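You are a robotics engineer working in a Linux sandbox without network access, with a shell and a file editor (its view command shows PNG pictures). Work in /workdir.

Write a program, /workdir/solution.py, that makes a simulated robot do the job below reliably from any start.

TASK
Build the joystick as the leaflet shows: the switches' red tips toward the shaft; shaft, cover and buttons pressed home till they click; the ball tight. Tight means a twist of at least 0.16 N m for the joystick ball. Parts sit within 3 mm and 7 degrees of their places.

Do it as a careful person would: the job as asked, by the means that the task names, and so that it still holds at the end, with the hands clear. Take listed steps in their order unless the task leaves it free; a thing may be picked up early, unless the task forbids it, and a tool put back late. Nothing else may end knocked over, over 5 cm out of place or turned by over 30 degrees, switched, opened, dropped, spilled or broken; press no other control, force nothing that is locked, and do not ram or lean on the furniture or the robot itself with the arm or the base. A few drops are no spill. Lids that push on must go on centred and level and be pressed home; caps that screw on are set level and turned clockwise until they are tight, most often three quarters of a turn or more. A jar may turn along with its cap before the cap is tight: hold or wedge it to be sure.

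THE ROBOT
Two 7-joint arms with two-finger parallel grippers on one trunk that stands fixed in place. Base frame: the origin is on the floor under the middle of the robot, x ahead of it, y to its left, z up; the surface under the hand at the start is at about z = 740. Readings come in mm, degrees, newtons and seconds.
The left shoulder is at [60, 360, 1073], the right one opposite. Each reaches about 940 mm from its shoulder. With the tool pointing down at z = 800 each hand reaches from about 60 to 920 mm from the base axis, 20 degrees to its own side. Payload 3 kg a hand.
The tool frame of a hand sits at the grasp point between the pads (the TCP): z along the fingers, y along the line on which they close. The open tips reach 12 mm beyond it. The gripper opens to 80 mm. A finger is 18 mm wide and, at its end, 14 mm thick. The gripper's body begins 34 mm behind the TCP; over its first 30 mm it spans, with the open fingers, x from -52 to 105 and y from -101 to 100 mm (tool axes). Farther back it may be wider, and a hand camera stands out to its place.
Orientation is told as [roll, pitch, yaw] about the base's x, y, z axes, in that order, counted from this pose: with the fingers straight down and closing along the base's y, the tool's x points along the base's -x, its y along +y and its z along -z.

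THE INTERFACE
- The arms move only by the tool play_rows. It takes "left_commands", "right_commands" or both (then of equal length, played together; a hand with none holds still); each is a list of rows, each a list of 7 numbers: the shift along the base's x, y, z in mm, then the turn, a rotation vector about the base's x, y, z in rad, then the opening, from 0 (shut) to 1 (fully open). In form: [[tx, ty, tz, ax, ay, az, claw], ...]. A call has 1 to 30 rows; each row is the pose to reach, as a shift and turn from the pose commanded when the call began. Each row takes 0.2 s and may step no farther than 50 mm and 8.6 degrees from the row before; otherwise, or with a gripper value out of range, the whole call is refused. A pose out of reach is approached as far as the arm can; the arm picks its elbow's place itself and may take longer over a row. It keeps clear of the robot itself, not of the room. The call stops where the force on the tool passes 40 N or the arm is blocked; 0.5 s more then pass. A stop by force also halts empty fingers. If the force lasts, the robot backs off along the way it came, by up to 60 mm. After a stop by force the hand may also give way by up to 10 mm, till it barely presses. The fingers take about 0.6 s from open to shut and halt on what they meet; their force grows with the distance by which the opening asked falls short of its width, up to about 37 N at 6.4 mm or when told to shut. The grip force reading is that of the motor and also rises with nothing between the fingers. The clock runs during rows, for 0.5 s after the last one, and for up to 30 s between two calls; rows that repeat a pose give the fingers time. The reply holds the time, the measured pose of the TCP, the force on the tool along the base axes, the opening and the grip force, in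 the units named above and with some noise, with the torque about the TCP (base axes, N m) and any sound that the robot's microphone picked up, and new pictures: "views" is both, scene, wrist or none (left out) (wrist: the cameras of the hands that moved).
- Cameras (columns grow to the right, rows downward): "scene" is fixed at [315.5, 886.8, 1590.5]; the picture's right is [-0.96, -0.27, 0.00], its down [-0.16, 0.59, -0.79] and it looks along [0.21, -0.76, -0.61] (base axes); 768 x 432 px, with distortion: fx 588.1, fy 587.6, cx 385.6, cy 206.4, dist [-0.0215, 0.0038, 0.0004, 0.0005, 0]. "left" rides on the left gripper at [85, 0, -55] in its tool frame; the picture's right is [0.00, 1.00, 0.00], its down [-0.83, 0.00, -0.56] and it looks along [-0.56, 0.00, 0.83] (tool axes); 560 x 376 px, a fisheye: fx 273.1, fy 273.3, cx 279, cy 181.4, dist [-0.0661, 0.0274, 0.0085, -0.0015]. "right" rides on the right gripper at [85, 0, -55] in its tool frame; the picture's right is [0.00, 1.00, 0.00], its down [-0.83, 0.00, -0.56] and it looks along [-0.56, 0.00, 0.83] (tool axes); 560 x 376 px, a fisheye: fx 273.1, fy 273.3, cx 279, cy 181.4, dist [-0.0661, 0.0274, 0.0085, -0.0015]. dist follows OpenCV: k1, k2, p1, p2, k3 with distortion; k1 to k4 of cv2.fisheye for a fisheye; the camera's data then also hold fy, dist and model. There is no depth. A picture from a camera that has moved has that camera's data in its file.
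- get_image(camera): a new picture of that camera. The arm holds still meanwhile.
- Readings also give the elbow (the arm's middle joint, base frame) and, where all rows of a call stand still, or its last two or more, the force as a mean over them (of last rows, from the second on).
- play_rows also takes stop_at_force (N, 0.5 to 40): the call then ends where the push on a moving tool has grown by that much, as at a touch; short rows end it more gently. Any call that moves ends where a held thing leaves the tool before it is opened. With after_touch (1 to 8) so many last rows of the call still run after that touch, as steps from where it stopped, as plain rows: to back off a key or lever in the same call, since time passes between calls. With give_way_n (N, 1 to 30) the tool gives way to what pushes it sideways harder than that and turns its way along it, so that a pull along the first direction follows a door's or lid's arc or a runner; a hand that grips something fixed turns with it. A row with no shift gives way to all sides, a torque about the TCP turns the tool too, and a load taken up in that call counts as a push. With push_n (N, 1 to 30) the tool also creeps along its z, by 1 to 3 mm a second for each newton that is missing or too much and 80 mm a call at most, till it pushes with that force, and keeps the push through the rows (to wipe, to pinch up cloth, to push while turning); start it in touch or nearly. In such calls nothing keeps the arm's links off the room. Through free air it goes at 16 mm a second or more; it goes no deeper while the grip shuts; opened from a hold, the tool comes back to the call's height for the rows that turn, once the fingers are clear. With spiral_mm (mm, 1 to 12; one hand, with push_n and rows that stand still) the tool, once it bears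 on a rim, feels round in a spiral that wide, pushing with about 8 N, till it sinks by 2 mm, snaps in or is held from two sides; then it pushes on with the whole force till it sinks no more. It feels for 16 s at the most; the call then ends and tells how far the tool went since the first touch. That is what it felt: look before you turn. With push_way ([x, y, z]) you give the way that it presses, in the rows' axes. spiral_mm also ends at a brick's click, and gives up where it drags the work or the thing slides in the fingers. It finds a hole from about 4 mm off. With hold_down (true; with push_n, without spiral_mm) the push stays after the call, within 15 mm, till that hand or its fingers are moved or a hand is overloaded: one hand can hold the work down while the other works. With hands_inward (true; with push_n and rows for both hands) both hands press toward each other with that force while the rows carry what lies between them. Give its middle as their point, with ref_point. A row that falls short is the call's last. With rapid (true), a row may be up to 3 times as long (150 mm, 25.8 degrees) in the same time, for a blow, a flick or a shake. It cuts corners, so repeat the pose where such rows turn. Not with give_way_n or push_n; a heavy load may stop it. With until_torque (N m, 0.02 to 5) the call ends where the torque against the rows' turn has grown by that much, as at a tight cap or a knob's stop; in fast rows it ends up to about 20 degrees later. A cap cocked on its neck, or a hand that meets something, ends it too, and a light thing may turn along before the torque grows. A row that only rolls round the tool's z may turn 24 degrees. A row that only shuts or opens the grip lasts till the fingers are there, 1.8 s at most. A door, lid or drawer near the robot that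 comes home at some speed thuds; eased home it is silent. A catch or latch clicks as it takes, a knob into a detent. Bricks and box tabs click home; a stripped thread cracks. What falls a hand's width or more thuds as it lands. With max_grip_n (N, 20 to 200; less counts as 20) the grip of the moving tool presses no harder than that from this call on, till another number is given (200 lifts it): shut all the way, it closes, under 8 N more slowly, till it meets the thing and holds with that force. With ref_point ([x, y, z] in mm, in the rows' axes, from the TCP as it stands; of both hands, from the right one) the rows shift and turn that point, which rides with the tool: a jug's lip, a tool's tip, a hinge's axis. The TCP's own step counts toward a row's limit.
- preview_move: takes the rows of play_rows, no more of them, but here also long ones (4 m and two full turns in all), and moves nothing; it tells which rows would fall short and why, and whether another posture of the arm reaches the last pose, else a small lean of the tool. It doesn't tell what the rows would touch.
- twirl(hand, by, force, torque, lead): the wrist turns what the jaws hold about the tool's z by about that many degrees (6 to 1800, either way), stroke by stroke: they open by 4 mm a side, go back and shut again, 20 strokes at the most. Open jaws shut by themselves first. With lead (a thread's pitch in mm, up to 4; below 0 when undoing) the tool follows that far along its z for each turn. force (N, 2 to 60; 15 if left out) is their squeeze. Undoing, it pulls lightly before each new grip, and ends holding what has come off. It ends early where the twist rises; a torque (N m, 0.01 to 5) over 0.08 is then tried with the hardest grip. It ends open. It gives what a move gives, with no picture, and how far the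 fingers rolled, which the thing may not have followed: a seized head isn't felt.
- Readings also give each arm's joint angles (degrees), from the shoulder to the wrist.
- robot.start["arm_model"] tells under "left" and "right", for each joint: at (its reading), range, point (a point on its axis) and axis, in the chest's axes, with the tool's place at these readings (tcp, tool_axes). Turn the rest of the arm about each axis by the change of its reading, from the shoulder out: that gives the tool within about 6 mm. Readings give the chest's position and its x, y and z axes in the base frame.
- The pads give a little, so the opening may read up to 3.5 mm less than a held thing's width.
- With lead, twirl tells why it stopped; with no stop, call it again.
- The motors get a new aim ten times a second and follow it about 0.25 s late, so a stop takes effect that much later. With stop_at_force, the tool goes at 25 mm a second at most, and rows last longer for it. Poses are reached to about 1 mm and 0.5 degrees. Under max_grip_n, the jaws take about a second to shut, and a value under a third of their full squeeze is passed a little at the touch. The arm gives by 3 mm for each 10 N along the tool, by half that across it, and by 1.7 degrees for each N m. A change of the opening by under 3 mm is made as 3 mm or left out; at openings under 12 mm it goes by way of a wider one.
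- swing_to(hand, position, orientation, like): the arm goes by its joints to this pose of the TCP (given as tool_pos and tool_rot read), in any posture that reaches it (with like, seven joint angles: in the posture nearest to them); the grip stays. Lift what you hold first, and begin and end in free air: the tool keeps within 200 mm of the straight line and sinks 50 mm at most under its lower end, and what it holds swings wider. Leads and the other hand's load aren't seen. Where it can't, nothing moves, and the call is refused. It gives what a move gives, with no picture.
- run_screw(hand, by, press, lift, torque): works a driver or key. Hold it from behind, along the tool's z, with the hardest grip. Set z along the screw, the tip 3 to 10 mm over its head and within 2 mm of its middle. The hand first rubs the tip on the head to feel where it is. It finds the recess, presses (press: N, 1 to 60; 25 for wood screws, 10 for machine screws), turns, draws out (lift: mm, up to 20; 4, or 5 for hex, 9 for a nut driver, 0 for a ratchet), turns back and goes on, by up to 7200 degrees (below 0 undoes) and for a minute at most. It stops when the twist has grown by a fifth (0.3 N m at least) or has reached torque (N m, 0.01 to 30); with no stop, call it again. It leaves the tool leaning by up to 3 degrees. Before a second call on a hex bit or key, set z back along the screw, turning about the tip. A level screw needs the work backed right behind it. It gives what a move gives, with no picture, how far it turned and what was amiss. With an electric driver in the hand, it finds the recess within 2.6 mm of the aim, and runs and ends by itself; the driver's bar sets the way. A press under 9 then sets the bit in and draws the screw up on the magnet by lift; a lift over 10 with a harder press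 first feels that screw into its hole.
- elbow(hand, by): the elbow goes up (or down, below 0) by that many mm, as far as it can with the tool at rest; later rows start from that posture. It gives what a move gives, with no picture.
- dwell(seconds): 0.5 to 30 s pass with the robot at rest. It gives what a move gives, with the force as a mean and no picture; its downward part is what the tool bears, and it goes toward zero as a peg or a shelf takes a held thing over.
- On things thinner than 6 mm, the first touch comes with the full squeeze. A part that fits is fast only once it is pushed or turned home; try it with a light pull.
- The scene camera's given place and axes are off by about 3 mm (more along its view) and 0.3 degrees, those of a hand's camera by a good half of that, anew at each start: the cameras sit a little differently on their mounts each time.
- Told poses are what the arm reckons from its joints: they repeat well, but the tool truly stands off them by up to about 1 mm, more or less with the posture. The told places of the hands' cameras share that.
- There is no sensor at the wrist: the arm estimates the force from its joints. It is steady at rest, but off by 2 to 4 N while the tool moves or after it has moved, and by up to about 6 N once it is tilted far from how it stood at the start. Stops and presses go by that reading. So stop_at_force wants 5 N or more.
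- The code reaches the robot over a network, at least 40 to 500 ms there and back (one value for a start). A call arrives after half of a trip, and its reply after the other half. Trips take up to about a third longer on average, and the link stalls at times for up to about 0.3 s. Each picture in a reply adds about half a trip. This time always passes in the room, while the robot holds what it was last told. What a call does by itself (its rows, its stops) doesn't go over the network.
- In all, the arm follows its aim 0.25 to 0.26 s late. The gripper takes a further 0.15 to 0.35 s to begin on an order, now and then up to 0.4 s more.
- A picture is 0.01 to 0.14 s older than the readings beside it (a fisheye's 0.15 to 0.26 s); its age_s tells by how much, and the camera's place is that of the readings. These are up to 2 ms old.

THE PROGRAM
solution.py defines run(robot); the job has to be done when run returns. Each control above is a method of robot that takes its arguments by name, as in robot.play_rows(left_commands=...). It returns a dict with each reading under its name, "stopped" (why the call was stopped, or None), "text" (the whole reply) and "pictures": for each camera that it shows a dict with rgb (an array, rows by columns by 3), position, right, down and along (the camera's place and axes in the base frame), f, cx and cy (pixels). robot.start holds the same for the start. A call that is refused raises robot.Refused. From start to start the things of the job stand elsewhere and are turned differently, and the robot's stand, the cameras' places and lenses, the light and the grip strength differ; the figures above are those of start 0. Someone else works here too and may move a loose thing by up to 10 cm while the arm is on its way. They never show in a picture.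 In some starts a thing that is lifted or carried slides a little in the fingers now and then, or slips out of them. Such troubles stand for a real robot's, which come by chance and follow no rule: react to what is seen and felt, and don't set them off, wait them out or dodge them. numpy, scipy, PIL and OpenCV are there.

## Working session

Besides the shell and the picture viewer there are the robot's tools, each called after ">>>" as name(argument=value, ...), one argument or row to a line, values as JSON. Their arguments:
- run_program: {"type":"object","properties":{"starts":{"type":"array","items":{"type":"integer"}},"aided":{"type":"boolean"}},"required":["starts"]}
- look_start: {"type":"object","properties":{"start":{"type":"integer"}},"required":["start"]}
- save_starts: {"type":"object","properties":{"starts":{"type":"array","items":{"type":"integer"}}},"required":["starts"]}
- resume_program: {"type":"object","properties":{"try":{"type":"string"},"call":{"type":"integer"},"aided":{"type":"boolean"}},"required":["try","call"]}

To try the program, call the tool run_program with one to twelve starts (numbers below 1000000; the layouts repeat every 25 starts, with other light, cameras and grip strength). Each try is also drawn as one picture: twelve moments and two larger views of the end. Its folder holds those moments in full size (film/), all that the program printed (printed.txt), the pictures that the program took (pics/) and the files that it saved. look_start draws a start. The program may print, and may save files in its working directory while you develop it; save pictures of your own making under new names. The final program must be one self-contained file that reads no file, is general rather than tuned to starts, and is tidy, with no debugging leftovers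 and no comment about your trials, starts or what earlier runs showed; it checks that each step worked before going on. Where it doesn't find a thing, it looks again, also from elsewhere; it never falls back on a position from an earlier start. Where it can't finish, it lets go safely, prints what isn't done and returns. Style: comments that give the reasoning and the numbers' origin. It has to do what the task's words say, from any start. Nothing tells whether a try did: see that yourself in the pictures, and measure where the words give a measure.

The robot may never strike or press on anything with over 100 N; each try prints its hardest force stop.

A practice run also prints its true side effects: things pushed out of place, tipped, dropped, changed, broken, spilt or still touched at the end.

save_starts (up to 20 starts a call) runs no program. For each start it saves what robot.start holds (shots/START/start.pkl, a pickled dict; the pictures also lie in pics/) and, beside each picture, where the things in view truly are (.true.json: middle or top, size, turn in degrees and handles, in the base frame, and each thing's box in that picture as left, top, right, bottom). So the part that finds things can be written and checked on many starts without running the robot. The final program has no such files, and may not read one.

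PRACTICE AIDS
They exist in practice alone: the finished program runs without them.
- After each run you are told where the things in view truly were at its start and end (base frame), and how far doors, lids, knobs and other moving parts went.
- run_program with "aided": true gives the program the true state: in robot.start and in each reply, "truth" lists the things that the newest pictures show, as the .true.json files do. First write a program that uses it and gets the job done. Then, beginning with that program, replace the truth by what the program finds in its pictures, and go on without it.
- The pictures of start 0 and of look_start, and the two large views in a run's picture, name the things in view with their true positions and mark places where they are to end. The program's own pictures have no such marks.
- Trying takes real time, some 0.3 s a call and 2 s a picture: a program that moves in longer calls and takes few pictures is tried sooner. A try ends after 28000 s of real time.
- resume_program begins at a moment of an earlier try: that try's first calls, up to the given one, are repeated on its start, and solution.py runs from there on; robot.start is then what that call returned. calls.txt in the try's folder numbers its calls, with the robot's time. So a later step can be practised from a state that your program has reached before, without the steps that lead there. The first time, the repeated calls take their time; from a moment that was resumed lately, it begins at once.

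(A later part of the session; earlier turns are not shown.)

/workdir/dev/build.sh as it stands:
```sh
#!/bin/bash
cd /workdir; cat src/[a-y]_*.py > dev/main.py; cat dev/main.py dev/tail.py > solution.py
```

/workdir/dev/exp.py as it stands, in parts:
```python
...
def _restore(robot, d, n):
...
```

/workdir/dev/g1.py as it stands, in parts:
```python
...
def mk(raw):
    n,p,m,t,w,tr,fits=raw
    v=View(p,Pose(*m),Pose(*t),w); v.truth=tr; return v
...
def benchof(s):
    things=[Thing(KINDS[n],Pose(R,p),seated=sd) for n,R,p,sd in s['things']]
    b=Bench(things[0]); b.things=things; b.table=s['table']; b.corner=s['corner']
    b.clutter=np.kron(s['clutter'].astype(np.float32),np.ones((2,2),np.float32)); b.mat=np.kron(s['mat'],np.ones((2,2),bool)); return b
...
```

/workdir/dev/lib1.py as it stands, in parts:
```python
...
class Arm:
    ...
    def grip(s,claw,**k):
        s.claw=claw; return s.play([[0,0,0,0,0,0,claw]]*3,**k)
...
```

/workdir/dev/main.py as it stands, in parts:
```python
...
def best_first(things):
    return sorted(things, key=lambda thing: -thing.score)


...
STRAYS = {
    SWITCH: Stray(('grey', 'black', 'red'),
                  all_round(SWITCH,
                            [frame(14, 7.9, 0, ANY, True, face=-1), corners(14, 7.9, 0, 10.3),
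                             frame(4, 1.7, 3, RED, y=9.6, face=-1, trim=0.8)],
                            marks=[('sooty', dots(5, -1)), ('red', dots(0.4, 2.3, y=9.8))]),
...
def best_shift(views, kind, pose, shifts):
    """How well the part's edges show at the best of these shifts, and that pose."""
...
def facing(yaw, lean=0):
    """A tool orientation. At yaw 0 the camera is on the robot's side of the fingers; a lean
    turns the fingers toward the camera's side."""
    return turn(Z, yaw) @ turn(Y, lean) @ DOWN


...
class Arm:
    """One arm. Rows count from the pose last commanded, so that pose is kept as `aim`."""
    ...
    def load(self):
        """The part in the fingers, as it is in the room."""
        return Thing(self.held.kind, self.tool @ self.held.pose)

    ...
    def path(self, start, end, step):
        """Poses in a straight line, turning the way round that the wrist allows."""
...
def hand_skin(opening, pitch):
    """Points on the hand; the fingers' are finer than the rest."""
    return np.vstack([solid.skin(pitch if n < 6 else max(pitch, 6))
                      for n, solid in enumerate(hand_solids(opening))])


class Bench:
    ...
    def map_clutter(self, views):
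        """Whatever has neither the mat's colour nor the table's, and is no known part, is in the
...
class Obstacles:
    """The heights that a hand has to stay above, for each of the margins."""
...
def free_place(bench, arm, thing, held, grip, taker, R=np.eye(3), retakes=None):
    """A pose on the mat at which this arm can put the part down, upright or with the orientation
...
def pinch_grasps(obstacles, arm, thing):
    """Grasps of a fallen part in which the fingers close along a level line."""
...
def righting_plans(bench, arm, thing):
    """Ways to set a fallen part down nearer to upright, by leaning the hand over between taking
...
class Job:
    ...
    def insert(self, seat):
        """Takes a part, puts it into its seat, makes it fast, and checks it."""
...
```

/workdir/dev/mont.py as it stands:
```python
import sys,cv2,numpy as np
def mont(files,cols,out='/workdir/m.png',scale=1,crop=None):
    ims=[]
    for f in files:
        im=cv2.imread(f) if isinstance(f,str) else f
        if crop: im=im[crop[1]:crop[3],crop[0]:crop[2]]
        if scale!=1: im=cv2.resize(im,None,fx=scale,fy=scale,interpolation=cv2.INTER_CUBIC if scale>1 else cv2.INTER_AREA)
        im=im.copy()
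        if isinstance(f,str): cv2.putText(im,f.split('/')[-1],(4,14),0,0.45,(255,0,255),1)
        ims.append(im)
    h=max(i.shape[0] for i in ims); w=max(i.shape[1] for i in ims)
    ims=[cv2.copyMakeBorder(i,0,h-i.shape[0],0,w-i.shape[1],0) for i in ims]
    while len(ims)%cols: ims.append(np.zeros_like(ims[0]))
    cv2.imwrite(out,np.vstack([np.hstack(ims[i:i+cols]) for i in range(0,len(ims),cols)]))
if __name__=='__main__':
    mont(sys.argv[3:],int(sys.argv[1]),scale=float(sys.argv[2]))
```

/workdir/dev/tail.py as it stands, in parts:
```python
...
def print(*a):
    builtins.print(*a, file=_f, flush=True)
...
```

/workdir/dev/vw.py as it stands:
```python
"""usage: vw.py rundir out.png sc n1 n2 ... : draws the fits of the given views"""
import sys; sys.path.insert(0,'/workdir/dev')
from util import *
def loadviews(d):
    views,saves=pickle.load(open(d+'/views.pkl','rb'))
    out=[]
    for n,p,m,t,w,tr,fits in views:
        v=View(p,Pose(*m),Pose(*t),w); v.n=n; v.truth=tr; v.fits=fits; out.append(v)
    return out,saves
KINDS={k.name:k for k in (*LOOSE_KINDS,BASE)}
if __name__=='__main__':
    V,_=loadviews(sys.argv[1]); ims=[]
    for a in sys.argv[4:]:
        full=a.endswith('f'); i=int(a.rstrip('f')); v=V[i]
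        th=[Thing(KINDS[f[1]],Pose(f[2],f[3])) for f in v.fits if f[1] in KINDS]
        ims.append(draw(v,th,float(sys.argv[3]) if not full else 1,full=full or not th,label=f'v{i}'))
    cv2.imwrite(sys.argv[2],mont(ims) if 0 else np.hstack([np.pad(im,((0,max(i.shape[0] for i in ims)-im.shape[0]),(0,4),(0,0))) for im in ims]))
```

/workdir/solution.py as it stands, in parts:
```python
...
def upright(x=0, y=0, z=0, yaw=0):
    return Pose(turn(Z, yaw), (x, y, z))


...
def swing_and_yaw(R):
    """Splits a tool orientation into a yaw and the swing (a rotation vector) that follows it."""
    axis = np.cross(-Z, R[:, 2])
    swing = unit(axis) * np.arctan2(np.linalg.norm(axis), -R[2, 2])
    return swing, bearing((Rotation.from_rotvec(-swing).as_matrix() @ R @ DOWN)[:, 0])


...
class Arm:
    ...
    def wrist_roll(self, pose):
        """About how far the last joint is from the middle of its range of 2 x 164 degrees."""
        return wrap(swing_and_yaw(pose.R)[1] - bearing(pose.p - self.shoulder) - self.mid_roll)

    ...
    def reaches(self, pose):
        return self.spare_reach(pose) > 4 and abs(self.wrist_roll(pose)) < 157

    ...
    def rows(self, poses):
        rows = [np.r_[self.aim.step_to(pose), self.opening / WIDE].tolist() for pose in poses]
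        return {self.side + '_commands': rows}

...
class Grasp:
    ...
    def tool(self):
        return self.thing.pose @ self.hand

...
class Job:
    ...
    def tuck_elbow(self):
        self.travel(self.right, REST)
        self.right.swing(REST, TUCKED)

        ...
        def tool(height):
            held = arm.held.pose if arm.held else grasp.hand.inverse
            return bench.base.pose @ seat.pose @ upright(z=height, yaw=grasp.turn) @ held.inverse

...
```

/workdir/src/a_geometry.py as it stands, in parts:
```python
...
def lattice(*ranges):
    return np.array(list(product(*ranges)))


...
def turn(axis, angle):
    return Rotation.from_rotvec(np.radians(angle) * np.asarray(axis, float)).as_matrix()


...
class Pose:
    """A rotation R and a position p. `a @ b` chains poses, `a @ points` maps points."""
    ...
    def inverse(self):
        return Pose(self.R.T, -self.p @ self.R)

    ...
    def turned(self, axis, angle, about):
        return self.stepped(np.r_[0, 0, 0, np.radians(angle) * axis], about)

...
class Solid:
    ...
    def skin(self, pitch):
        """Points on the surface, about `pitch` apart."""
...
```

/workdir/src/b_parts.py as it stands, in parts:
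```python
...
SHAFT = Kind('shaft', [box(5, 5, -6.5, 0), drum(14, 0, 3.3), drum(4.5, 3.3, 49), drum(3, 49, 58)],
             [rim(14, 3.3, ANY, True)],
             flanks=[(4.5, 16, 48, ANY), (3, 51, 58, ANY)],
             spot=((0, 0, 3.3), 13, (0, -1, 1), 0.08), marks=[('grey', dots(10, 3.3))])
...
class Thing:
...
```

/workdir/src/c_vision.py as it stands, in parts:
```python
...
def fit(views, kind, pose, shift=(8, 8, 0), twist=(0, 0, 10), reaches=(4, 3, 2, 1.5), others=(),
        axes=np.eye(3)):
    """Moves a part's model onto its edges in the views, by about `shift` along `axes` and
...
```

```bash
cd /workdir; cat > dev/calls.py <<'E'
import sys,re
d,a,b=sys.argv[1],int(sys.argv[2]),int(sys.argv[3])
for l in open(d+'/calls.log'):
    n=int(l.split()[0])
    if a<=n<=b and 'preview' not in l:
        l=re.sub(r' E \[.*?\] \[.*?\]','',l.strip()); l=l.replace('play_rows ','').replace('{} None []','').replace("stopped in row","STOP").replace(' (right hand): the force on the tool','')
        print(l[:170])
E
for s in 72 78 60; do n=$(grep '== shaft' runs/033_start$s/log.txt | sed 's/.*#\([0-9]*\) .*/\1/'); echo $s; python3 dev/calls.py runs/033_start$s $((n+14)) $((n+28)); done; ls runs/033_start57 runs/033_start57/film; grep -n "^ *24[0-9]\b" runs/033_start57/calls.txt | head -3 | cut -c1-300
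```

```text
72
201 r 330.1 [794.6, -315.1, 783.2] [0.1, 0.0, -0.1] 25.8 [3.2, -1.5, 1.0] [0.18, 0.36, -0.02] {'stop_at_force': 8} None []
202 r 331.8 [794.6, -315.1, 783.2] [0.1, -0.1, -0.1] 8.2 [3.2, -1.6, 1.0] [0.17, 0.38, -0.02] 
203 r 333.4 [794.7, -315.3, 817.1] [0.0, 0.0, -0.1] 8.2 [1.6, -1.4, -0.2] [0.12, 0.18, -0.12] 
204 r 337.1 [729.9, -105.6, 816.6] [0.0, -0.2, 100.3] 8.2 [2.2, -1.7, 1.8] [0.13, 0.18, -0.12] 
205 r 338.0 [730.0, -104.8, 809.5] [0.0, -0.2, 100.8] 8.2 [1.0, -0.5, 1.1] [-0.05, 0.12, -0.1] 
208 r 342.8 [730.6, -105.4, 795.6] [-0.1, -0.2, 100.8] 8.2 [0.4, -1.3, 8.1] [0.12, 0.27, -0.1] {'stop_at_force': 8} None []
209 r 348.1 [730.4, -105.2, 787.5] [-0.1, -0.2, 100.8] 8.2 [-0.7, -1.1, 1.5] [0.14, 0.12, 0.02] {'stop_at_force': 28} STOP 23 changed by as much as was asked; the command
210 r 349.8 [730.0, -105.6, 787.3] [0.0, -0.2, 100.8] 17.2 [1.2, 0.5, 1.4] [-0.11, 0.15, -0.05] 
211 r 351.3 [730.0, -105.4, 838.5] [0.0, -0.2, 100.8] 17.2 [1.9, 0.3, 0.1] [0.01, 0.1, -0.04] 
212 r 352.2 [729.7, -105.5, 843.6] [-0.1, -0.2, 100.8] 17.2 [2.2, -0.4, 0.4] [0.07, 0.24, -0.03] 
213 r 354.8 [599.5, -250.0, 949.2] [0.1, 0.0, 45.0] 17.2 [2.2, -0.2, 1.2] [0.07, 0.21, -0.03] 
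214 swing_to r 355.9 [600.4, -249.6, 950.2] [0.1, 0.0, 45.1] 17.2 [2.3, -0.9, 0.1] [0.12, 0.16, -0.02] {'hand': 'right', 'position': [600.0, -250.0, 950.0], 'orientation'
78
200 r 315.5 [757.6, -445.7, 846.0] [0.1, 0.1, 0.0] 25.6 [0.3, 0.5, 2.2] [0.09, 0.05, -0.12] 
201 r 319.7 [758.1, -446.3, 782.6] [0.1, 0.1, 0.0] 25.6 [-0.5, -1.4, 2.0] [0.06, -0.21, 0.16] {'stop_at_force': 8} None []
202 r 321.2 [758.2, -446.3, 782.4] [0.1, 0.1, 0.0] 8.2 [-0.4, -1.5, 2.0] [0.06, -0.2, 0.15] 
203 r 322.7 [758.2, -445.6, 815.7] [0.1, 0.1, 0.0] 8.2 [-0.4, 0.0, 0.0] [-0.07, -0.18, 0.04] 
204 r 326.1 [730.1, -255.4, 816.6] [0.0, 0.0, 89.5] 8.2 [-0.5, -0.2, 1.0] [0.02, -0.06, -0.15] 
205 r 326.9 [729.4, -255.4, 808.0] [0.0, -0.1, 89.4] 8.2 [0.0, -0.9, 2.1] [0.21, -0.13, 0.02] 
208 r 329.1 [729.3, -255.5, 808.1] [0.0, 0.0, 89.4] 8.2 [-0.1, -0.9, 1.9] [0.21, -0.13, 0.03] 
209 r 332.1 [730.1, -255.9, 794.8] [0.0, 0.0, 89.4] 8.2 [-0.6, -0.4, 1.9] [0.0, -0.05, 0.17] {'stop_at_force': 8} STOP 12 changed by as much as was asked; the commanded p
210 r 335.4 [729.7, -255.8, 793.5] [0.0, -0.1, 89.4] 8.2 [-1.3, -0.7, 2.2] [0.07, -0.18, 0.1] {'stop_at_force': 28} STOP 14 changed by as much as was asked; the commanded
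211 r 336.8 [729.7, -255.8, 793.5] [0.0, 0.0, 89.4] 17.3 [-0.9, -0.4, 1.6] [0.07, -0.16, 0.08] 
212 r 338.2 [729.5, -255.7, 845.0] [0.0, -0.1, 89.4] 17.3 [-1.7, 0.2, 0.3] [-0.06, -0.31, -0.15] 
213 r 340.4 [599.7, -249.6, 950.2] [-0.2, 0.0, 44.9] 17.3 [0.3, 0.1, 0.1] [0.16, 0.07, -0.04] 
214 swing_to r 341.5 [600.2, -249.9, 949.8] [-0.1, 0.1, 45.1] 17.3 [-1.3, 0.1, 0.8] [-0.04, -0.13, 0.0] {'hand': 'right', 'position': [600.0, -250.0, 950.0], 'orientation
60
202 r 326.6 [883.5, -355.8, 782.1] [0.1, -9.9, -0.1] 25.8 [1.8, -0.3, 0.1] [0.15, 0.08, 0.17] {'stop_at_force': 8} None []
203 r 328.2 [883.6, -355.9, 782.1] [0.1, -10.0, -0.1] 8.4 [2.0, -0.4, 0.2] [0.16, 0.11, 0.18] 
204 r 329.6 [883.4, -355.2, 815.0] [0.1, -9.9, -0.1] 8.4 [-0.2, -0.5, -1.5] [0.2, -0.08, 0.13] 
205 r 333.8 [780.0, -156.6, 816.7] [-0.1, -9.9, 124.4] 8.4 [1.7, -2.4, -0.7] [0.39, 0.09, 0.2] 
206 r 334.6 [780.0, -156.4, 808.7] [-0.1, -10.0, 124.3] 8.4 [1.3, 0.1, -1.6] [0.11, 0.18, 0.12] 
209 r 336.9 [778.7, -156.6, 808.4] [0.0, -10.0, 124.8] 8.4 [2.0, 0.1, -0.1] [0.13, 0.22, 0.11] 
210 r 340.1 [779.6, -156.6, 794.2] [0.0, -10.0, 124.8] 8.4 [0.6, 0.4, 0.7] [0.08, -0.01, 0.24] {'stop_at_force': 8} STOP 12 changed by as much as was asked; the commanded
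211 r 344.4 [779.9, -156.1, 793.1] [-0.2, -9.9, 124.9] 8.2 [0.5, -0.1, 3.3] [0.09, 0.19, 0.2] {'stop_at_force': 28} STOP 18 changed by as much as was asked; the commanded
212 r 346.2 [779.9, -156.2, 793.1] [-0.1, -9.9, 124.9] 17.3 [2.0, -0.5, 0.0] [0.19, 0.15, 0.19] 
213 r 347.6 [779.4, -155.9, 843.9] [0.3, -10.1, 124.8] 17.3 [0.2, 0.3, -2.5] [0.2, 0.02, 0.01] 
214 r 348.4 [779.4, -155.8, 843.9] [0.3, -10.1, 124.8] 17.3 [0.2, 0.3, -2.5] [0.2, 0.01, 0.02] 
215 r 351.6 [600.0, -249.9, 949.4] [-0.2, -0.2, 45.0] 17.3 [1.8, 0.4, -1.7] [0.1, 0.22, 0.18] 
216 swing_to r 352.7 [599.9, -249.6, 950.2] [-0.1, -0.1, 45.1] 17.3 [0.0, -0.2, -0.1] [0.21, -0.05, 0.14] {'hand': 'right', 'position': [600.0, -250.0, 950.0], 'orientati
runs/033_start57:
calls.log
calls.txt
film
film.png
log.txt
pics
printed.txt
solution.py
views.pkl

runs/033_start57/film:
00_0s.png
01_97s.png
02_207s.png
03_535s.png
04_909s.png
05_1253s.png
06_1712s.png
07_2358s.png
08_3060s.png
09_3762s.png
10_4395s.png
11_4986s.png
240:240 416.6 s play_rows
241:241 418.6 s play_rows
242:242 420.3 s play_rows
```

```bash
cd /workdir; python3 - <<'E'
import sys; sys.path.insert(0,'dev')
from vw import *
V,_=loadviews('runs/033_start57'); V2,_=loadviews('runs/033_start78')
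ims=[V[39].rgb,V[40].rgb]
i=[k for k,v in enumerate(V2) if v.n>=206][0]
ims+= [V[41].rgb,V2[i].rgb]
ims=[np.uint8(im[:,:,::-1]) for im in ims]
ims[1]=cv2.resize(ims[1][100:288,140:420],None,fx=2,fy=2,interpolation=cv2.INTER_CUBIC); ims[3]=cv2.resize(ims[3][100:288,140:420],None,fx=2,fy=2,interpolation=cv2.INTER_CUBIC)
cv2.imwrite('m.png',np.vstack([np.hstack(ims[:2]),np.hstack(ims[2:])]))
E
```

```text
(no output)
```

View /workdir/m.png

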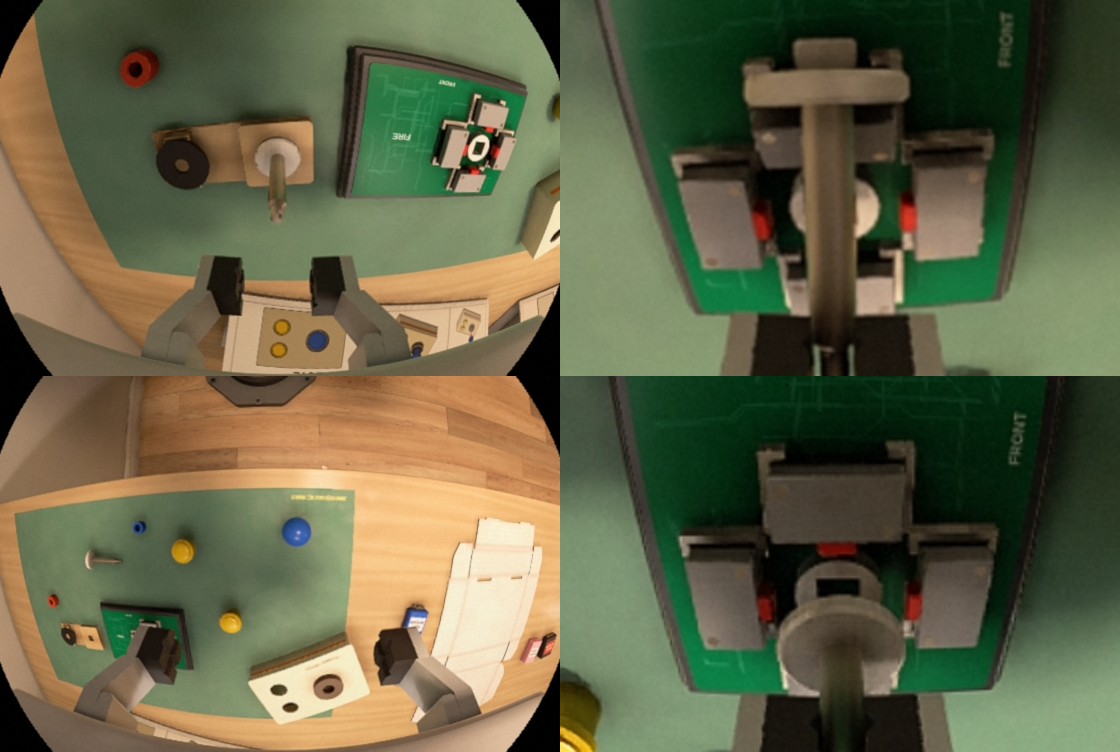

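```bash
cd /workdir; cat > dev/t57.py <<'E'
import sys; sys.path.insert(0,'dev')
from g1 import *
V,S=pickle.load(open('runs/033_start57/views.pkl','rb'))
sv=[s for k,s in S.items() if s['seat']=='shaft'][0]
b=benchof(sv); b.wall=sv['wall']; b.things=[t for t in b.things if t.kind is not SHAFT]
f=[f for v in V[48:52] for f in v[-1] if f[0]=='examined']
print([(v[0],[x[0] for x in v[-1]]) for v in V[48:60]])
class R:
    start={s+k:v for s in ('left','right') for k,v in (('_tool_rot',[0,0,0]),('_tool_pos',[600,-250,950]),('_width',80))}; start['text']=''
    def preview_move(s,**k): return {'text':''}
arm=Arm(R(),'right')
for yaw in (-102.5,145):
  for p in ((656,-203.4,754.8),(631.4,-225.4,753.8)):
    t=Thing(SHAFT,Pose(turn(Z,yaw)@turn(Y,102.5),p)); b.things.append(t)
    plans=righting_plans(b,arm,t); print('yaw',yaw,p,len(plans),len(list(pinch_grasps(Obstacles(b,[t]),arm,t))))
    for g,Rr,ret in plans[:5]:
        pl=free_place(b,arm,t,g.hand.inverse,g.grip,arm,Rr,ret)
        print('  ',g.lean,g.grip.height,'%.2f'%g.merit,'tilt %.0f'%Pose(Rr).tilt,'hand tilt %.0f'%(Pose(Rr)@g.hand).tilt,ret is None,None if pl is None else pl.p.round())
    b.things.remove(t)
E
python3 dev/t57.py
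```

```text
[(297, []), (300, []), (303, []), (306, []), (313, ['again']), (317, ['again']), (332, []), (335, []), (338, []), (341, []), (347, ['again']), (351, ['again'])]
yaw -102.5 (656, -203.4, 754.8) 87 87
   25 40 -0.03 tilt 2 hand tilt 104 True [ 661. -211.  747.]
   0 20 1.40 tilt 102 hand tilt 180 False [ 661. -211.  756.]
   0 20 1.40 tilt 102 hand tilt 180 False [ 661. -211.  756.]
   10 20 1.12 tilt 102 hand tilt 170 False [ 661. -211.  756.]
   10 20 1.12 tilt 102 hand tilt 170 False [ 661. -211.  756.]
yaw -102.5 (631.4, -225.4, 753.8) 81 81
   25 40 -0.23 tilt 2 hand tilt 104 True [ 646. -226.  747.]
   0 20 1.21 tilt 102 hand tilt 180 False [ 631. -226.  756.]
   0 20 1.21 tilt 102 hand tilt 180 False [ 631. -226.  756.]
   10 20 0.92 tilt 102 hand tilt 170 False [ 631. -226.  756.]
   10 20 0.92 tilt 102 hand tilt 170 False [ 631. -226.  756.]
yaw 145 (656, -203.4, 754.8) 87 87
   25 40 -0.03 tilt 2 hand tilt 104 True [ 661. -211.  747.]
   0 20 1.40 tilt 102 hand tilt 180 False [ 661. -211.  756.]
   0 20 1.40 tilt 102 hand tilt 180 False [ 661. -211.  756.]
   10 20 1.12 tilt 102 hand tilt 170 False [ 661. -211.  756.]
   10 20 1.12 tilt 102 hand tilt 170 False [ 661. -211.  756.]
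yaw 145 (631.4, -225.4, 753.8) 81 81
   25 40 -0.23 tilt 2 hand tilt 104 True [ 646. -226.  747.]
   0 20 1.21 tilt 102 hand tilt 180 False [ 631. -226.  756.]
   0 20 1.21 tilt 102 hand tilt 180 False [ 631. -226.  756.]
   10 20 0.92 tilt 102 hand tilt 170 False [ 631. -226.  756.]
   10 20 0.92 tilt 102 hand tilt 170 False [ 631. -226.  756.]
```

```bash
cd /workdir; dev/build.sh; cat dev/exp.py >> solution.py; cat >> solution.py <<'E'
def _run(robot):
    job=_restore(robot,'033_start57',226); b=job.bench; arm=job.right
    b.things=[t for t in b.things if t.kind is not SHAFT]
    job.tuck_elbow()
    def say(pose):
        way=[p for p in arm.path(arm.aim,pose,45)]; way=way[::-(len(way)//30+1)][::-1]
        t=robot.preview_move(**arm.rows(way))['text']; return 'ok' if 'fall short' not in t else t[:330].replace('\n',' ')
    for yaw in range(-180,180,30):
        t=Thing(SHAFT,Pose(turn(Z,yaw)@turn(Y,102.5),(631.4,-225.4,753.8))); b.things.append(t)
        plans=[p for p in righting_plans(b,arm,t) if p[2] is None]
        builtins.print('yaw',yaw,len(plans),[(round(swing_and_yaw(p[0].tool.R)[1]),round(arm.wrist_roll(p[0].tool)),say(p[0].tool)) for p in plans[:1]])
        b.things.remove(t)
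    if plans:
        g,R,_=plans[0]
        for yaw in range(-180,180,30):
            pose=upright(660,-220,746.5,yaw)@Pose(R)@g.hand
            builtins.print('place',yaw,round(swing_and_yaw(pose.R)[1]),pose.R[:,2].round(2),arm.reaches(pose),say(pose)[:200])
E
```

```text
(no output)
```

>>> resume_program(
  try="033_start57",
  call=306,
)

```text
start 57: the program ran to its end; ended at 577 s after 22 calls; force stops 1, the hardest at 40 N; side effects: none; picture: runs/034_start57/film.png
truly, at the start (base frame, mm): micro switch middle [689.0, -308.0, 745.0], turned -54.0 degrees; micro switch middle [921.0, -218.0, 745.0], turned 121.0 degrees; micro switch middle [600.0, -319.0, 745.0], turned 93.0 degrees; micro switch middle [593.0, -246.0, 745.0], turned 34.0 degrees; centring bush middle [736.0, -332.0, 747.0], turned 126.0 degrees; dust washer middle [803.0, -310.0, 752.0], turned -85.0 degrees; shaft sleeve middle [613.0, -108.0, 746.0], turned 69.0 degrees; joystick shaft middle [798.0, -247.0, 777.0], turned -85.0 degrees; joystick cover middle [840.0, 124.0, 763.0], turned -65.0 degrees; fire button middle [643.0, -39.0, 754.0], turned 38.0 degrees; fire button middle [784.0, 1.0, 754.0], turned 87.0 degrees; joystick ball middle [621.0, 98.0, 756.0], turned -43.0 degrees; blue adapter middle [750.0, 275.0, 748.0], turned -98.0 degrees; white kit box right front ear middle [660.0, 352.0, 741.0], turned to -0.0 degrees (shut 90.0, open 0.0); screw tin middle [845.0, 275.0, 750.0], turned -70.0 degrees; white kit box right side middle [758.0, 352.0, 741.0], turned to 0.0 degrees (shut 90.0, open 0.0)
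truly, at the end (base frame, mm): micro switch middle [755.0, -105.0, 760.0], turned -90.0 degrees; micro switch middle [780.0, -80.0, 760.0], turned 179.0 degrees; micro switch middle [780.0, -131.0, 760.0], turned 0.0 degrees; micro switch middle [805.0, -106.0, 760.0], turned 90.0 degrees; centring bush middle [736.0, -332.0, 747.0], turned 126.0 degrees; dust washer middle [803.0, -310.0, 752.0], turned -85.0 degrees; shaft sleeve middle [613.0, -108.0, 746.0], turned 69.0 degrees; joystick shaft middle [658.0, -178.0, 749.0], turned -3.0 degrees; joystick cover middle [840.0, 124.0, 763.0], turned -65.0 degrees; fire button middle [643.0, -39.0, 754.0], turned 38.0 degrees; fire button middle [736.0, 16.0, 754.0], turned 87.0 degrees; joystick ball middle [621.0, 98.0, 756.0], turned -43.0 degrees; parts block middle [800.0, -279.0, 745.0], turned -85.0 degrees; joystick base middle [780.0, -130.0, 750.0], turned -90.0 degrees; white kit box inner wall middle [613.0, 460.0, 741.0], turned to 0.0 degrees (shut 90.0, open 0.0); white kit box wall top middle [637.0, 460.0, 741.0], turned to -0.0 degrees (shut 90.0, open 0.0)
truly, parts that move: white kit box right front ear turns from 90 (shut) to 0 (open) degrees: -0 at the start, -0 to -0 on the way, -0 at the end; white kit box right side turns from 90 (shut) to 0 (open) degrees: 0 at the start, 0 to 0 on the way, 0 at the end; white kit box inner wall turns from 90 (shut) to 0 (open) degrees: 0 at the start, 0 to 0 on the way, 0 at the end; white kit box wall top turns from 90 (shut) to 0 (open) degrees: -0 at the start, -0 to -0 on the way, -0 at the end
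yaw -180 1 [(0, -51, 'ok')]
yaw -150 1 [(30, -19, 'ok')]
yaw -120 0 []
yaw -90 1 [(90, 44, 'ok')]
yaw -60 1 [(120, 73, 'ok')]
yaw -30 1 [(150, 102, 'ok')]
yaw 0 0 []
yaw 30 0 []
yaw 60 0 []
yaw 90 1 [(-90, -144, 'ok')]
yaw 120 1 [(-60, -114, 'ok')]
yaw 150 1 [(-30, -83, 'ok')]
place -180 -180 [ 0.97  0.   -0.24] True ok
place -150 -150 [ 0.84  0.49 -0.24] False right hand would fall short: row 21, 22, 23, 24, 25 (row 21: joint 2, 5 at its end (1 is at the shoulder); short by 7.0 mm and 7.0 degrees; another posture of the arm reaches the last pose)
place -120 -120 [ 0.49  0.84 -0.24] False ok
place -90 -90 [-0.    0.97 -0.24] True ok
place -60 -60 [-0.49  0.84 -0.24] True ok
place -30 -30 [-0.84  0.49 -0.24] False right hand would fall short: row 14, 15, 16 (row 14: the arm is stretched; short by 13.0 mm and 7.0 degrees; no clear posture reaches the last pose from here; it does with the tool turned by [-6.0, -2
place 0 0 [-0.97  0.   -0.24] False right hand would fall short: row 10, 11, 12, 13, 14 (row 10: the arm is stretched; short by 6.0 mm and 3.0 degrees; no clear posture reaches the last pose from here)
place 30 30 [-0.84 -0.49 -0.24] False right hand would fall short: row 9, 10, 11, 12 (row 9: the arm is stretched; short by 14.0 mm and 6.0 degrees; no clear posture reaches the last pose from here)
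place 60 60 [-0.49 -0.84 -0.24] False right hand would fall short: row 11, 12 (row 11: the arm is stretched; short by 10.0 mm and 4.0 degrees; no clear posture reaches the last pose from here; it does with the tool turned by [-4.0, -6.0, 
place 90 90 [-0.   -0.97 -0.24] True ok
place 120 120 [ 0.49 -0.84 -0.24] True ok
place 150 150 [ 0.84 -0.49 -0.24] True ok
clock 566 real 26 cpu 6
```

```bash
cd /workdir; dev/build.sh; cat dev/exp.py >> solution.py; cat >> solution.py <<'E'
def _run(robot):
    job=_restore(robot,'033_start57',226); b=job.bench; arm=job.right
    b.things=[t for t in b.things if t.kind is not SHAFT]
    def say(pose):
        way=[p for p in arm.path(arm.aim,pose,45)]; way=way[::-(len(way)//30+1)][::-1]
        t=robot.preview_move(**arm.rows(way))['text']; return 'ok' if 'fall short' not in t else t[:330].replace('\n',' ')
    for yaw,p in ((-102.5,(656.0,-203.4,754.8)),(145,(631.4,-225.4,753.8)),(135,(631.4,-225.4,753.8))):
        t=Thing(SHAFT,Pose(turn(Z,yaw)@turn(Y,102.5),p)); b.things.append(t)
        plans=[p for p in righting_plans(b,arm,t) if p[2] is None]
        builtins.print('yaw',yaw,len(plans),[(round(swing_and_yaw(p[0].tool.R)[1]),round(arm.wrist_roll(p[0].tool)),say(p[0].tool)) for p in plans[:1]])
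        b.things.remove(t)
E
```

```text
(no output)
```

>>> resume_program(
  try="033_start57",
  call=306,
)

```text
start 57: the program ran to its end; ended at 563 s after 3 calls; force stops 0; side effects: none; picture: runs/035_start57/film.png
truly, at the start (base frame, mm): micro switch middle [689.0, -308.0, 745.0], turned -54.0 degrees; micro switch middle [921.0, -218.0, 745.0], turned 121.0 degrees; micro switch middle [600.0, -319.0, 745.0], turned 93.0 degrees; micro switch middle [593.0, -246.0, 745.0], turned 34.0 degrees; centring bush middle [736.0, -332.0, 747.0], turned 126.0 degrees; dust washer middle [803.0, -310.0, 752.0], turned -85.0 degrees; shaft sleeve middle [613.0, -108.0, 746.0], turned 69.0 degrees; joystick shaft middle [798.0, -247.0, 777.0], turned -85.0 degrees; joystick cover middle [840.0, 124.0, 763.0], turned -65.0 degrees; fire button middle [643.0, -39.0, 754.0], turned 38.0 degrees; fire button middle [784.0, 1.0, 754.0], turned 87.0 degrees; joystick ball middle [621.0, 98.0, 756.0], turned -43.0 degrees; blue adapter middle [750.0, 275.0, 748.0], turned -98.0 degrees; white kit box right front ear middle [660.0, 352.0, 741.0], turned to -0.0 degrees (shut 90.0, open 0.0); screw tin middle [845.0, 275.0, 750.0], turned -70.0 degrees; white kit box right side middle [758.0, 352.0, 741.0], turned to 0.0 degrees (shut 90.0, open 0.0)
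truly, at the end (base frame, mm): micro switch middle [755.0, -105.0, 760.0], turned -90.0 degrees; micro switch middle [780.0, -80.0, 760.0], turned 179.0 degrees; micro switch middle [780.0, -131.0, 760.0], turned 0.0 degrees; micro switch middle [805.0, -106.0, 760.0], turned 90.0 degrees; centring bush middle [736.0, -332.0, 747.0], turned 126.0 degrees; dust washer middle [803.0, -310.0, 752.0], turned -85.0 degrees; shaft sleeve middle [613.0, -108.0, 746.0], turned 69.0 degrees; joystick shaft middle [658.0, -178.0, 749.0], turned -3.0 degrees; joystick cover middle [840.0, 124.0, 763.0], turned -65.0 degrees; fire button middle [643.0, -39.0, 754.0], turned 38.0 degrees; fire button middle [736.0, 16.0, 754.0], turned 87.0 degrees; joystick ball middle [621.0, 98.0, 756.0], turned -43.0 degrees; joystick base middle [780.0, -130.0, 750.0], turned -90.0 degrees; parts block middle [800.0, -279.0, 745.0], turned -85.0 degrees; white kit box inner wall middle [613.0, 460.0, 741.0], turned to 0.0 degrees (shut 90.0, open 0.0); white kit box wall top middle [637.0, 460.0, 741.0], turned to -0.0 degrees (shut 90.0, open 0.0)
truly, parts that move: white kit box right front ear turns from 90 (shut) to 0 (open) degrees: -0 at the start, -0 to -0 on the way, -0 at the end; white kit box right side turns from 90 (shut) to 0 (open) degrees: 0 at the start, 0 to 0 on the way, 0 at the end; white kit box inner wall turns from 90 (shut) to 0 (open) degrees: 0 at the start, 0 to 0 on the way, 0 at the end; white kit box wall top turns from 90 (shut) to 0 (open) degrees: -0 at the start, -0 to -0 on the way, -0 at the end
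yaw -102.5 1 [(78, 29, 'ok')]
yaw 145 1 [(-35, -88, 'ok')]
yaw 135 1 [(-45, -99, 'ok')]
clock 0 real 5 cpu 2
```

```bash
cd /workdir; cat > dev/t57.py <<'E'
import sys; sys.path.insert(0,'dev')
from g1 import *
V,S=pickle.load(open('runs/033_start57/views.pkl','rb'))
sv=[s for k,s in S.items() if s['seat']=='shaft'][0]
b=benchof(sv); b.wall=sv['wall']; b.things=[t for t in b.things if t.kind is not SHAFT]
class R:
    start={s+k:v for s in ('left','right') for k,v in (('_tool_rot',[0,0,0]),('_tool_pos',[600,-250,950]),('_width',80))}; start['text']=''
    def preview_move(s,**k): return {'text':''}
arm=Arm(R(),'right')
ov=[mk(r) for r in V[41:48]]
c0=b.clutter.copy(); m0=b.mat.copy()
for i in (52,58,64):
    f=V[i][-1][0]; t=Thing(SHAFT,Pose(f[2],f[3])); b.things.append(t)
    if i==52: b.map_clutter(ov); print('wall',b.wall,(c0>0).sum(),(b.clutter>0).sum(),m0.sum(),b.mat.sum())
    plans=righting_plans(b,arm,t); print(ps(t),t.pose.R[:,2].round(2),len(plans))
    for g,Rr,ret in plans[:3]:
        pl=free_place(b,arm,t,g.hand.inverse,g.grip,arm,Rr,ret)
        print('  ',g.lean,g.grip.height,'%.2f'%g.merit,'tilt %.0f'%Pose(Rr).tilt,'hand tilt %.0f'%(Pose(Rr)@g.hand).tilt,ret is None,None if pl is None else pl.p.round())
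    if i==52:
        im=cv2.applyColorMap(np.uint8(np.clip(3*(Obstacles(b).heights[0]-740),0,255)),cv2.COLORMAP_TURBO)[::-1,::-1]; cv2.imwrite('m.png',cv2.resize(im,None,fx=.7,fy=.7))
    b.things.remove(t)
E
python3 dev/t57.py
```

```text
wall -538.7509597781853 280332 290244 222456 222456
shaft (656.01,-203.91,754.79) yaw -101.4 tilt 102.3 s=1.00 [ 0.08  0.97 -0.21] 77
   0 20 1.40 tilt 102 hand tilt 180 False [ 661. -211.  755.]
   0 20 1.40 tilt 102 hand tilt 180 False [ 661. -211.  755.]
   10 20 1.13 tilt 102 hand tilt 170 False [ 661. -211.  755.]
shaft (631.34,-225.02,753.66) yaw 145.9 tilt 102.8 s=1.00 [ 0.85 -0.48 -0.22] 75
   25 40 -0.89 tilt 2 hand tilt 104 True [ 646. -226.  747.]
   0 20 1.16 tilt 103 hand tilt 180 False [ 631. -226.  756.]
   0 20 1.16 tilt 103 hand tilt 180 False [ 631. -226.  756.]
shaft (631.17,-225.29,753.54) yaw 129.0 tilt 103.3 s=1.00 [ 0.85 -0.48 -0.23] 67
   0 20 1.11 tilt 103 hand tilt 180 False [ 631. -226.  756.]
   0 20 1.11 tilt 103 hand tilt 180 False [ 631. -226.  756.]
   10 20 0.81 tilt 103 hand tilt 170 False [ 631. -226.  756.]
```

```bash
cd /workdir; cat > dev/t58.py <<'E'
import sys; sys.path.insert(0,'dev')
from util import *
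# shaft lying: flange rim and thread end on the table
tilt=90+np.degrees(np.arcsin((14-3)/58.)); print(tilt)
for tilt in (102.3,):
  for side in (1,-1):
    P=Pose(turn(Y,side*tilt),(0,0,0)); P.p[2]=-(SHAFT.skin@P.R.T)[:,2].min()
    if side==1: print('z',P.p[2], (P@(0,0,49))[2],(P@(0,0,58))[2])
    for lean in (-28,-25,-22,-19,-16):
      for h in (28,32,36,40,44):
        R=facing(0,lean); tip=P@(0,0,h)
        tool=Pose(R,tip-R@(0,0,10)); sk=np.vstack([hand_skin(20,3)])
        tool+=Z*(0.3-(tool@sk)[:,2].min())
        low=(tool@sk)[np.argmin((tool@sk)[:,2])]; 
        rod=tool.inverse@(P@[(0,0,z) for z in np.arange(4,49.1,0.5)]); rod=rod[abs(rod[:,0])<9]
        held=tool.inverse@P
        best=min(((Pose(facing(0,l)@held.R).tilt,l) for l in np.arange(-60,95,0.5)))
        if best[0]>1: continue
        Rr=facing(0,best[1])@held.R
        part=(SHAFT.skin@Rr.T)[:,2].min(); hand=((Pose(Rr)@held.inverse)@hand_skin(40,8))[:,2].min()
        if best[1]<90 and best[1]>0: print(side,lean,h,'depth %.1f..%.1f'%(12-rod[0,2],12-rod[-1,2]),'len',len(rod)/2,'set lean',best[1],'hand clear %.1f'%(hand-part),'low pt',(tool.inverse@low).round())
E
python3 dev/t58.py; grep -l "shaft" runs/02[3-9]_*/log.txt runs/03[01]_*/log.txt | xargs grep -H "RESULT shaft\|fetch . *[a-z]* shaft" | cut -c1-190 | head -20
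```

```text
100.93266114481143
z 15.286899126277383 4.848410198803535 2.9311367223287466
-1 -28 28 depth 0.9..6.0 len 19.0 set lean 74.5 hand clear -3.7 low pt [114. -16. -42.]
-1 -28 32 depth 0.1..5.1 len 19.0 set lean 74.5 hand clear 0.1 low pt [114. -16. -42.]
-1 -28 36 depth -0.7..4.2 len 18.5 set lean 74.5 hand clear 3.9 low pt [114. -16. -42.]
-1 -28 40 depth -1.6..3.3 len 18.5 set lean 74.5 hand clear 7.7 low pt [114. -16. -42.]
-1 -28 44 depth -2.5..1.6 len 15.5 set lean 74.5 hand clear 11.5 low pt [114. -16. -42.]
-1 -25 28 depth 3.2..7.2 len 18.5 set lean 77.5 hand clear -6.8 low pt [ 10. -24.  12.]
-1 -25 32 depth 2.4..6.3 len 18.5 set lean 77.5 hand clear -3.0 low pt [ 10. -24.  12.]
-1 -25 36 depth 1.5..5.4 len 18.5 set lean 77.5 hand clear 0.8 low pt [ 10. -24.  12.]
-1 -25 40 depth 0.7..4.6 len 18.0 set lean 77.5 hand clear 4.6 low pt [ 10. -24.  12.]
-1 -25 44 depth -0.2..2.9 len 14.5 set lean 77.5 hand clear 8.5 low pt [ 10. -24.  12.]
-1 -22 28 depth 4.1..7.1 len 18.5 set lean 80.5 hand clear -10.0 low pt [ 10. -24.  12.]
-1 -22 32 depth 3.2..6.2 len 18.5 set lean 80.5 hand clear -6.2 low pt [ 10. -24.  12.]
-1 -22 36 depth 2.4..5.4 len 18.0 set lean 80.5 hand clear -2.4 low pt [ 10. -24.  12.]
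-1 -22 40 depth 1.5..4.5 len 18.0 set lean 80.5 hand clear 1.4 low pt [ 10. -24.  12.]
-1 -22 44 depth 0.7..3.0 len 14.5 set lean 80.5 hand clear 5.2 low pt [ 10. -24.  12.]
-1 -19 28 depth 4.9..7.0 len 18.0 set lean 83.5 hand clear -13.1 low pt [ 10. -24.  12.]
-1 -19 32 depth 4.1..6.2 len 18.5 set lean 83.5 hand clear -9.3 low pt [ 10. -24.  12.]
-1 -19 36 depth 3.3..5.3 len 18.0 set lean 83.5 hand clear -5.5 low pt [ 10. -24.  12.]
-1 -19 40 depth 2.4..4.5 len 18.0 set lean 83.5 hand clear -1.7 low pt [ 10. -24.  12.]
-1 -19 44 depth 1.6..3.2 len 14.0 set lean 83.5 hand clear 2.1 low pt [ 10. -24.  12.]
-1 -16 28 depth 5.8..7.0 len 18.0 set lean 86.5 hand clear -16.1 low pt [ 10. -24.  12.]
-1 -16 32 depth 5.0..6.1 len 18.5 set lean 86.5 hand clear -12.3 low pt [ 10. -24.  12.]
-1 -16 36 depth 4.2..5.3 len 18.0 set lean 86.5 hand clear -8.5 low pt [ 10. -24.  12.]
-1 -16 40 depth 3.3..4.4 len 17.5 set lean 86.5 hand clear -4.7 low pt [  9. -24.  12.]
-1 -16 44 depth 2.5..3.4 len 14.0 set lean 86.5 hand clear -0.9 low pt [  9. -24.  12.]
runs/028_start0/log.txt: 210 v24 fetch right shaft(573.8,-261.1,755.8 y-50.4 t102.5 s0.68) 25 8.40 [554.81, -269.61, 747.14] 1.50
runs/028_start0/log.txt:RESULT shaft [([554.0, -268.0, 772.0], 0, 25.0)] ['shaft(553.7,-267.9,747.0 y6.4 t0.0 s0.77)']
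```

```bash
cd /workdir; cat > dev/t59.py <<'E'
import sys,glob,time; sys.path.insert(0,'dev')
from g1 import *
def in_hand(view,pose):
    tool=view.tool; model=STRAYS[SHAFT].model
    shifts=lattice((-3,0,3),(0,),range(-3,28,3))@tool.R.T
    tried=sorted((best_shift([view],model,pose.turned(tool.R[:,1],a,tool.p),shifts) for a in range(-72,73,4)),key=lambda o:-o[0])
    return best_first(fit([view],model,p,(2,0.5,3),(0,3,0),(4,3,2,1.5),axes=tool.R) for _,p in tried[:3])[0]
for d in sorted(glob.glob('runs/03[23]_*')):
    V,S=pickle.load(open(d+'/views.pkl','rb'))
    for i,r in enumerate(V):
        if 7<r[4]<9 and r[3][1][2]<830:
            v=mk(r); pose=Pose(turn(Z,0),v.tool.p-32*Z); t0=time.time()
            a=fit([v],SHAFT,pose,(2,0.5,4),(0,4,0),(6,4,3,2,1.5),axes=v.tool.R)
            b=in_hand(v,pose)
            print(d[5:],i,'w',r[4],'nom s%.2f'%a.score,((a.pose.p-pose.p)@v.tool.R).round(1),'t%.1f'%a.pose.tilt,'| search s%.2f'%b.score,((b.pose.p-pose.p)@v.tool.R).round(1),'t%.1f'%b.pose.tilt,'%.1fs'%(time.time()-t0)); break
E
python3 dev/t59.py
```

```text
032_start0 36 w 8.4 nom s0.79 [0.8 0.2 0.9] t1.0 | search s0.77 [-1.5  0.1  1.2] t1.2 0.1s
032_start13 38 w 8.3 nom s0.88 [ 0.1  0.2 -0.4] t6.1 | search s0.63 [ 1.2  0.2 -1.5] t4.8 0.1s
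032_start23 40 w 8.2 nom s0.87 [0.8 0.  0.5] t1.5 | search s0.49 [ 21.7   0.9 -15.6] t53.2 0.1s
032_start32 50 w 8.1 nom s0.76 [1.7 0.3 0.5] t0.2 | search s0.55 [-18.5  -0.8  18.3] t34.8 0.1s
032_start35 46 w 8.4 nom s0.91 [ 1.  -0.1 -0. ] t6.2 | search s0.84 [-2.5 -0.2  2.2] t2.0 0.1s
032_start39 54 w 8.4 nom s0.79 [ 1.1 -0.1  1.1] t0.6 | search s0.86 [-0.4 -0.1  0.6] t2.5 0.1s
032_start40 84 w 8.2 nom s0.85 [1.4 0.1 0.1] t1.0 | search s0.59 [-1.  -0.   0.7] t10.6 0.1s
032_start42 38 w 8.3 nom s0.78 [ 2.2 -0.5  1. ] t0.2 | search s0.65 [-0.6 -0.5  1.9] t2.8 0.1s
032_start45 50 w 8.4 nom s0.86 [0.8 0.2 1. ] t1.6 | search s0.91 [ 0.8  0.2 -2.1] t1.8 0.1s
032_start47 38 w 8.2 nom s0.75 [ 0.6 -0.   1.5] t0.8 | search s0.84 [-0.5 -0.  -0.5] t1.9 0.1s
032_start53 48 w 8.4 nom s0.78 [ 1.  -0.2  0.8] t1.3 | search s0.68 [-0.9 -0.2  0.4] t11.5 0.1s
032_start9 40 w 8.2 nom s0.82 [0.7 0.7 1.3] t1.7 | search s0.56 [-15.6  -0.   13.2] t39.1 0.1s
033_start34 40 w 8.3 nom s0.84 [ 1.3 -0.1  1.1] t0.8 | search s0.59 [-2.8 -0.3  3.2] t1.2 0.1s
033_start57 40 w 7.6 nom s0.41 [-0.9  0.5  1.7] t1.3 | search s0.39 [-11.5  -0.1  23.1] t27.3 0.1s
033_start60 38 w 8.4 nom s0.82 [ 1.   0.3 -0.1] t6.4 | search s0.82 [-1.5  0.3  1.1] t0.6 0.1s
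033_start63 38 w 8.2 nom s0.86 [0.8 0.1 0.6] t6.6 | search s0.51 [-8.9 -0.1  9.7] t18.2 0.1s
033_start64 65 w 8.3 nom s0.89 [1.1 0.  0.4] t1.5 | search s0.88 [ 0.1  0.  -1.2] t0.0 0.1s
033_start65 62 w 8.2 nom s0.62 [1.3 0.2 0.7] t0.6 | search s0.87 [ 1.4  0.3 -2.6] t0.8 0.1s
033_start66 38 w 8.2 nom s0.75 [1.6 0.5 1. ] t0.4 | search s0.70 [ 0.8  0.5 -0.4] t1.8 0.1s
033_start67 38 w 8.3 nom s0.75 [1.7 0.1 0.7] t0.8 | search s0.73 [-0.8 -0.   1.1] t0.9 0.1s
033_start70 38 w 8.4 nom s0.81 [1.8 0.4 0.2] t1.3 | search s0.77 [-0.4  0.2 -0.1] t1.6 0.1s
033_start72 38 w 8.2 nom s0.82 [1.2 0.1 0.4] t0.2 | search s0.59 [ 1.   0.1 -0. ] t2.9 0.1s
033_start73 40 w 8.1 nom s0.83 [ 1.6 -0.1  0.8] t1.7 | search s0.48 [18.5  0.3 -5.8] t40.1 0.0s
033_start78 38 w 8.2 nom s0.82 [0.5 0.2 0.1] t1.1 | search s0.60 [-1.4  0.3 -0. ] t9.9 0.0s
```

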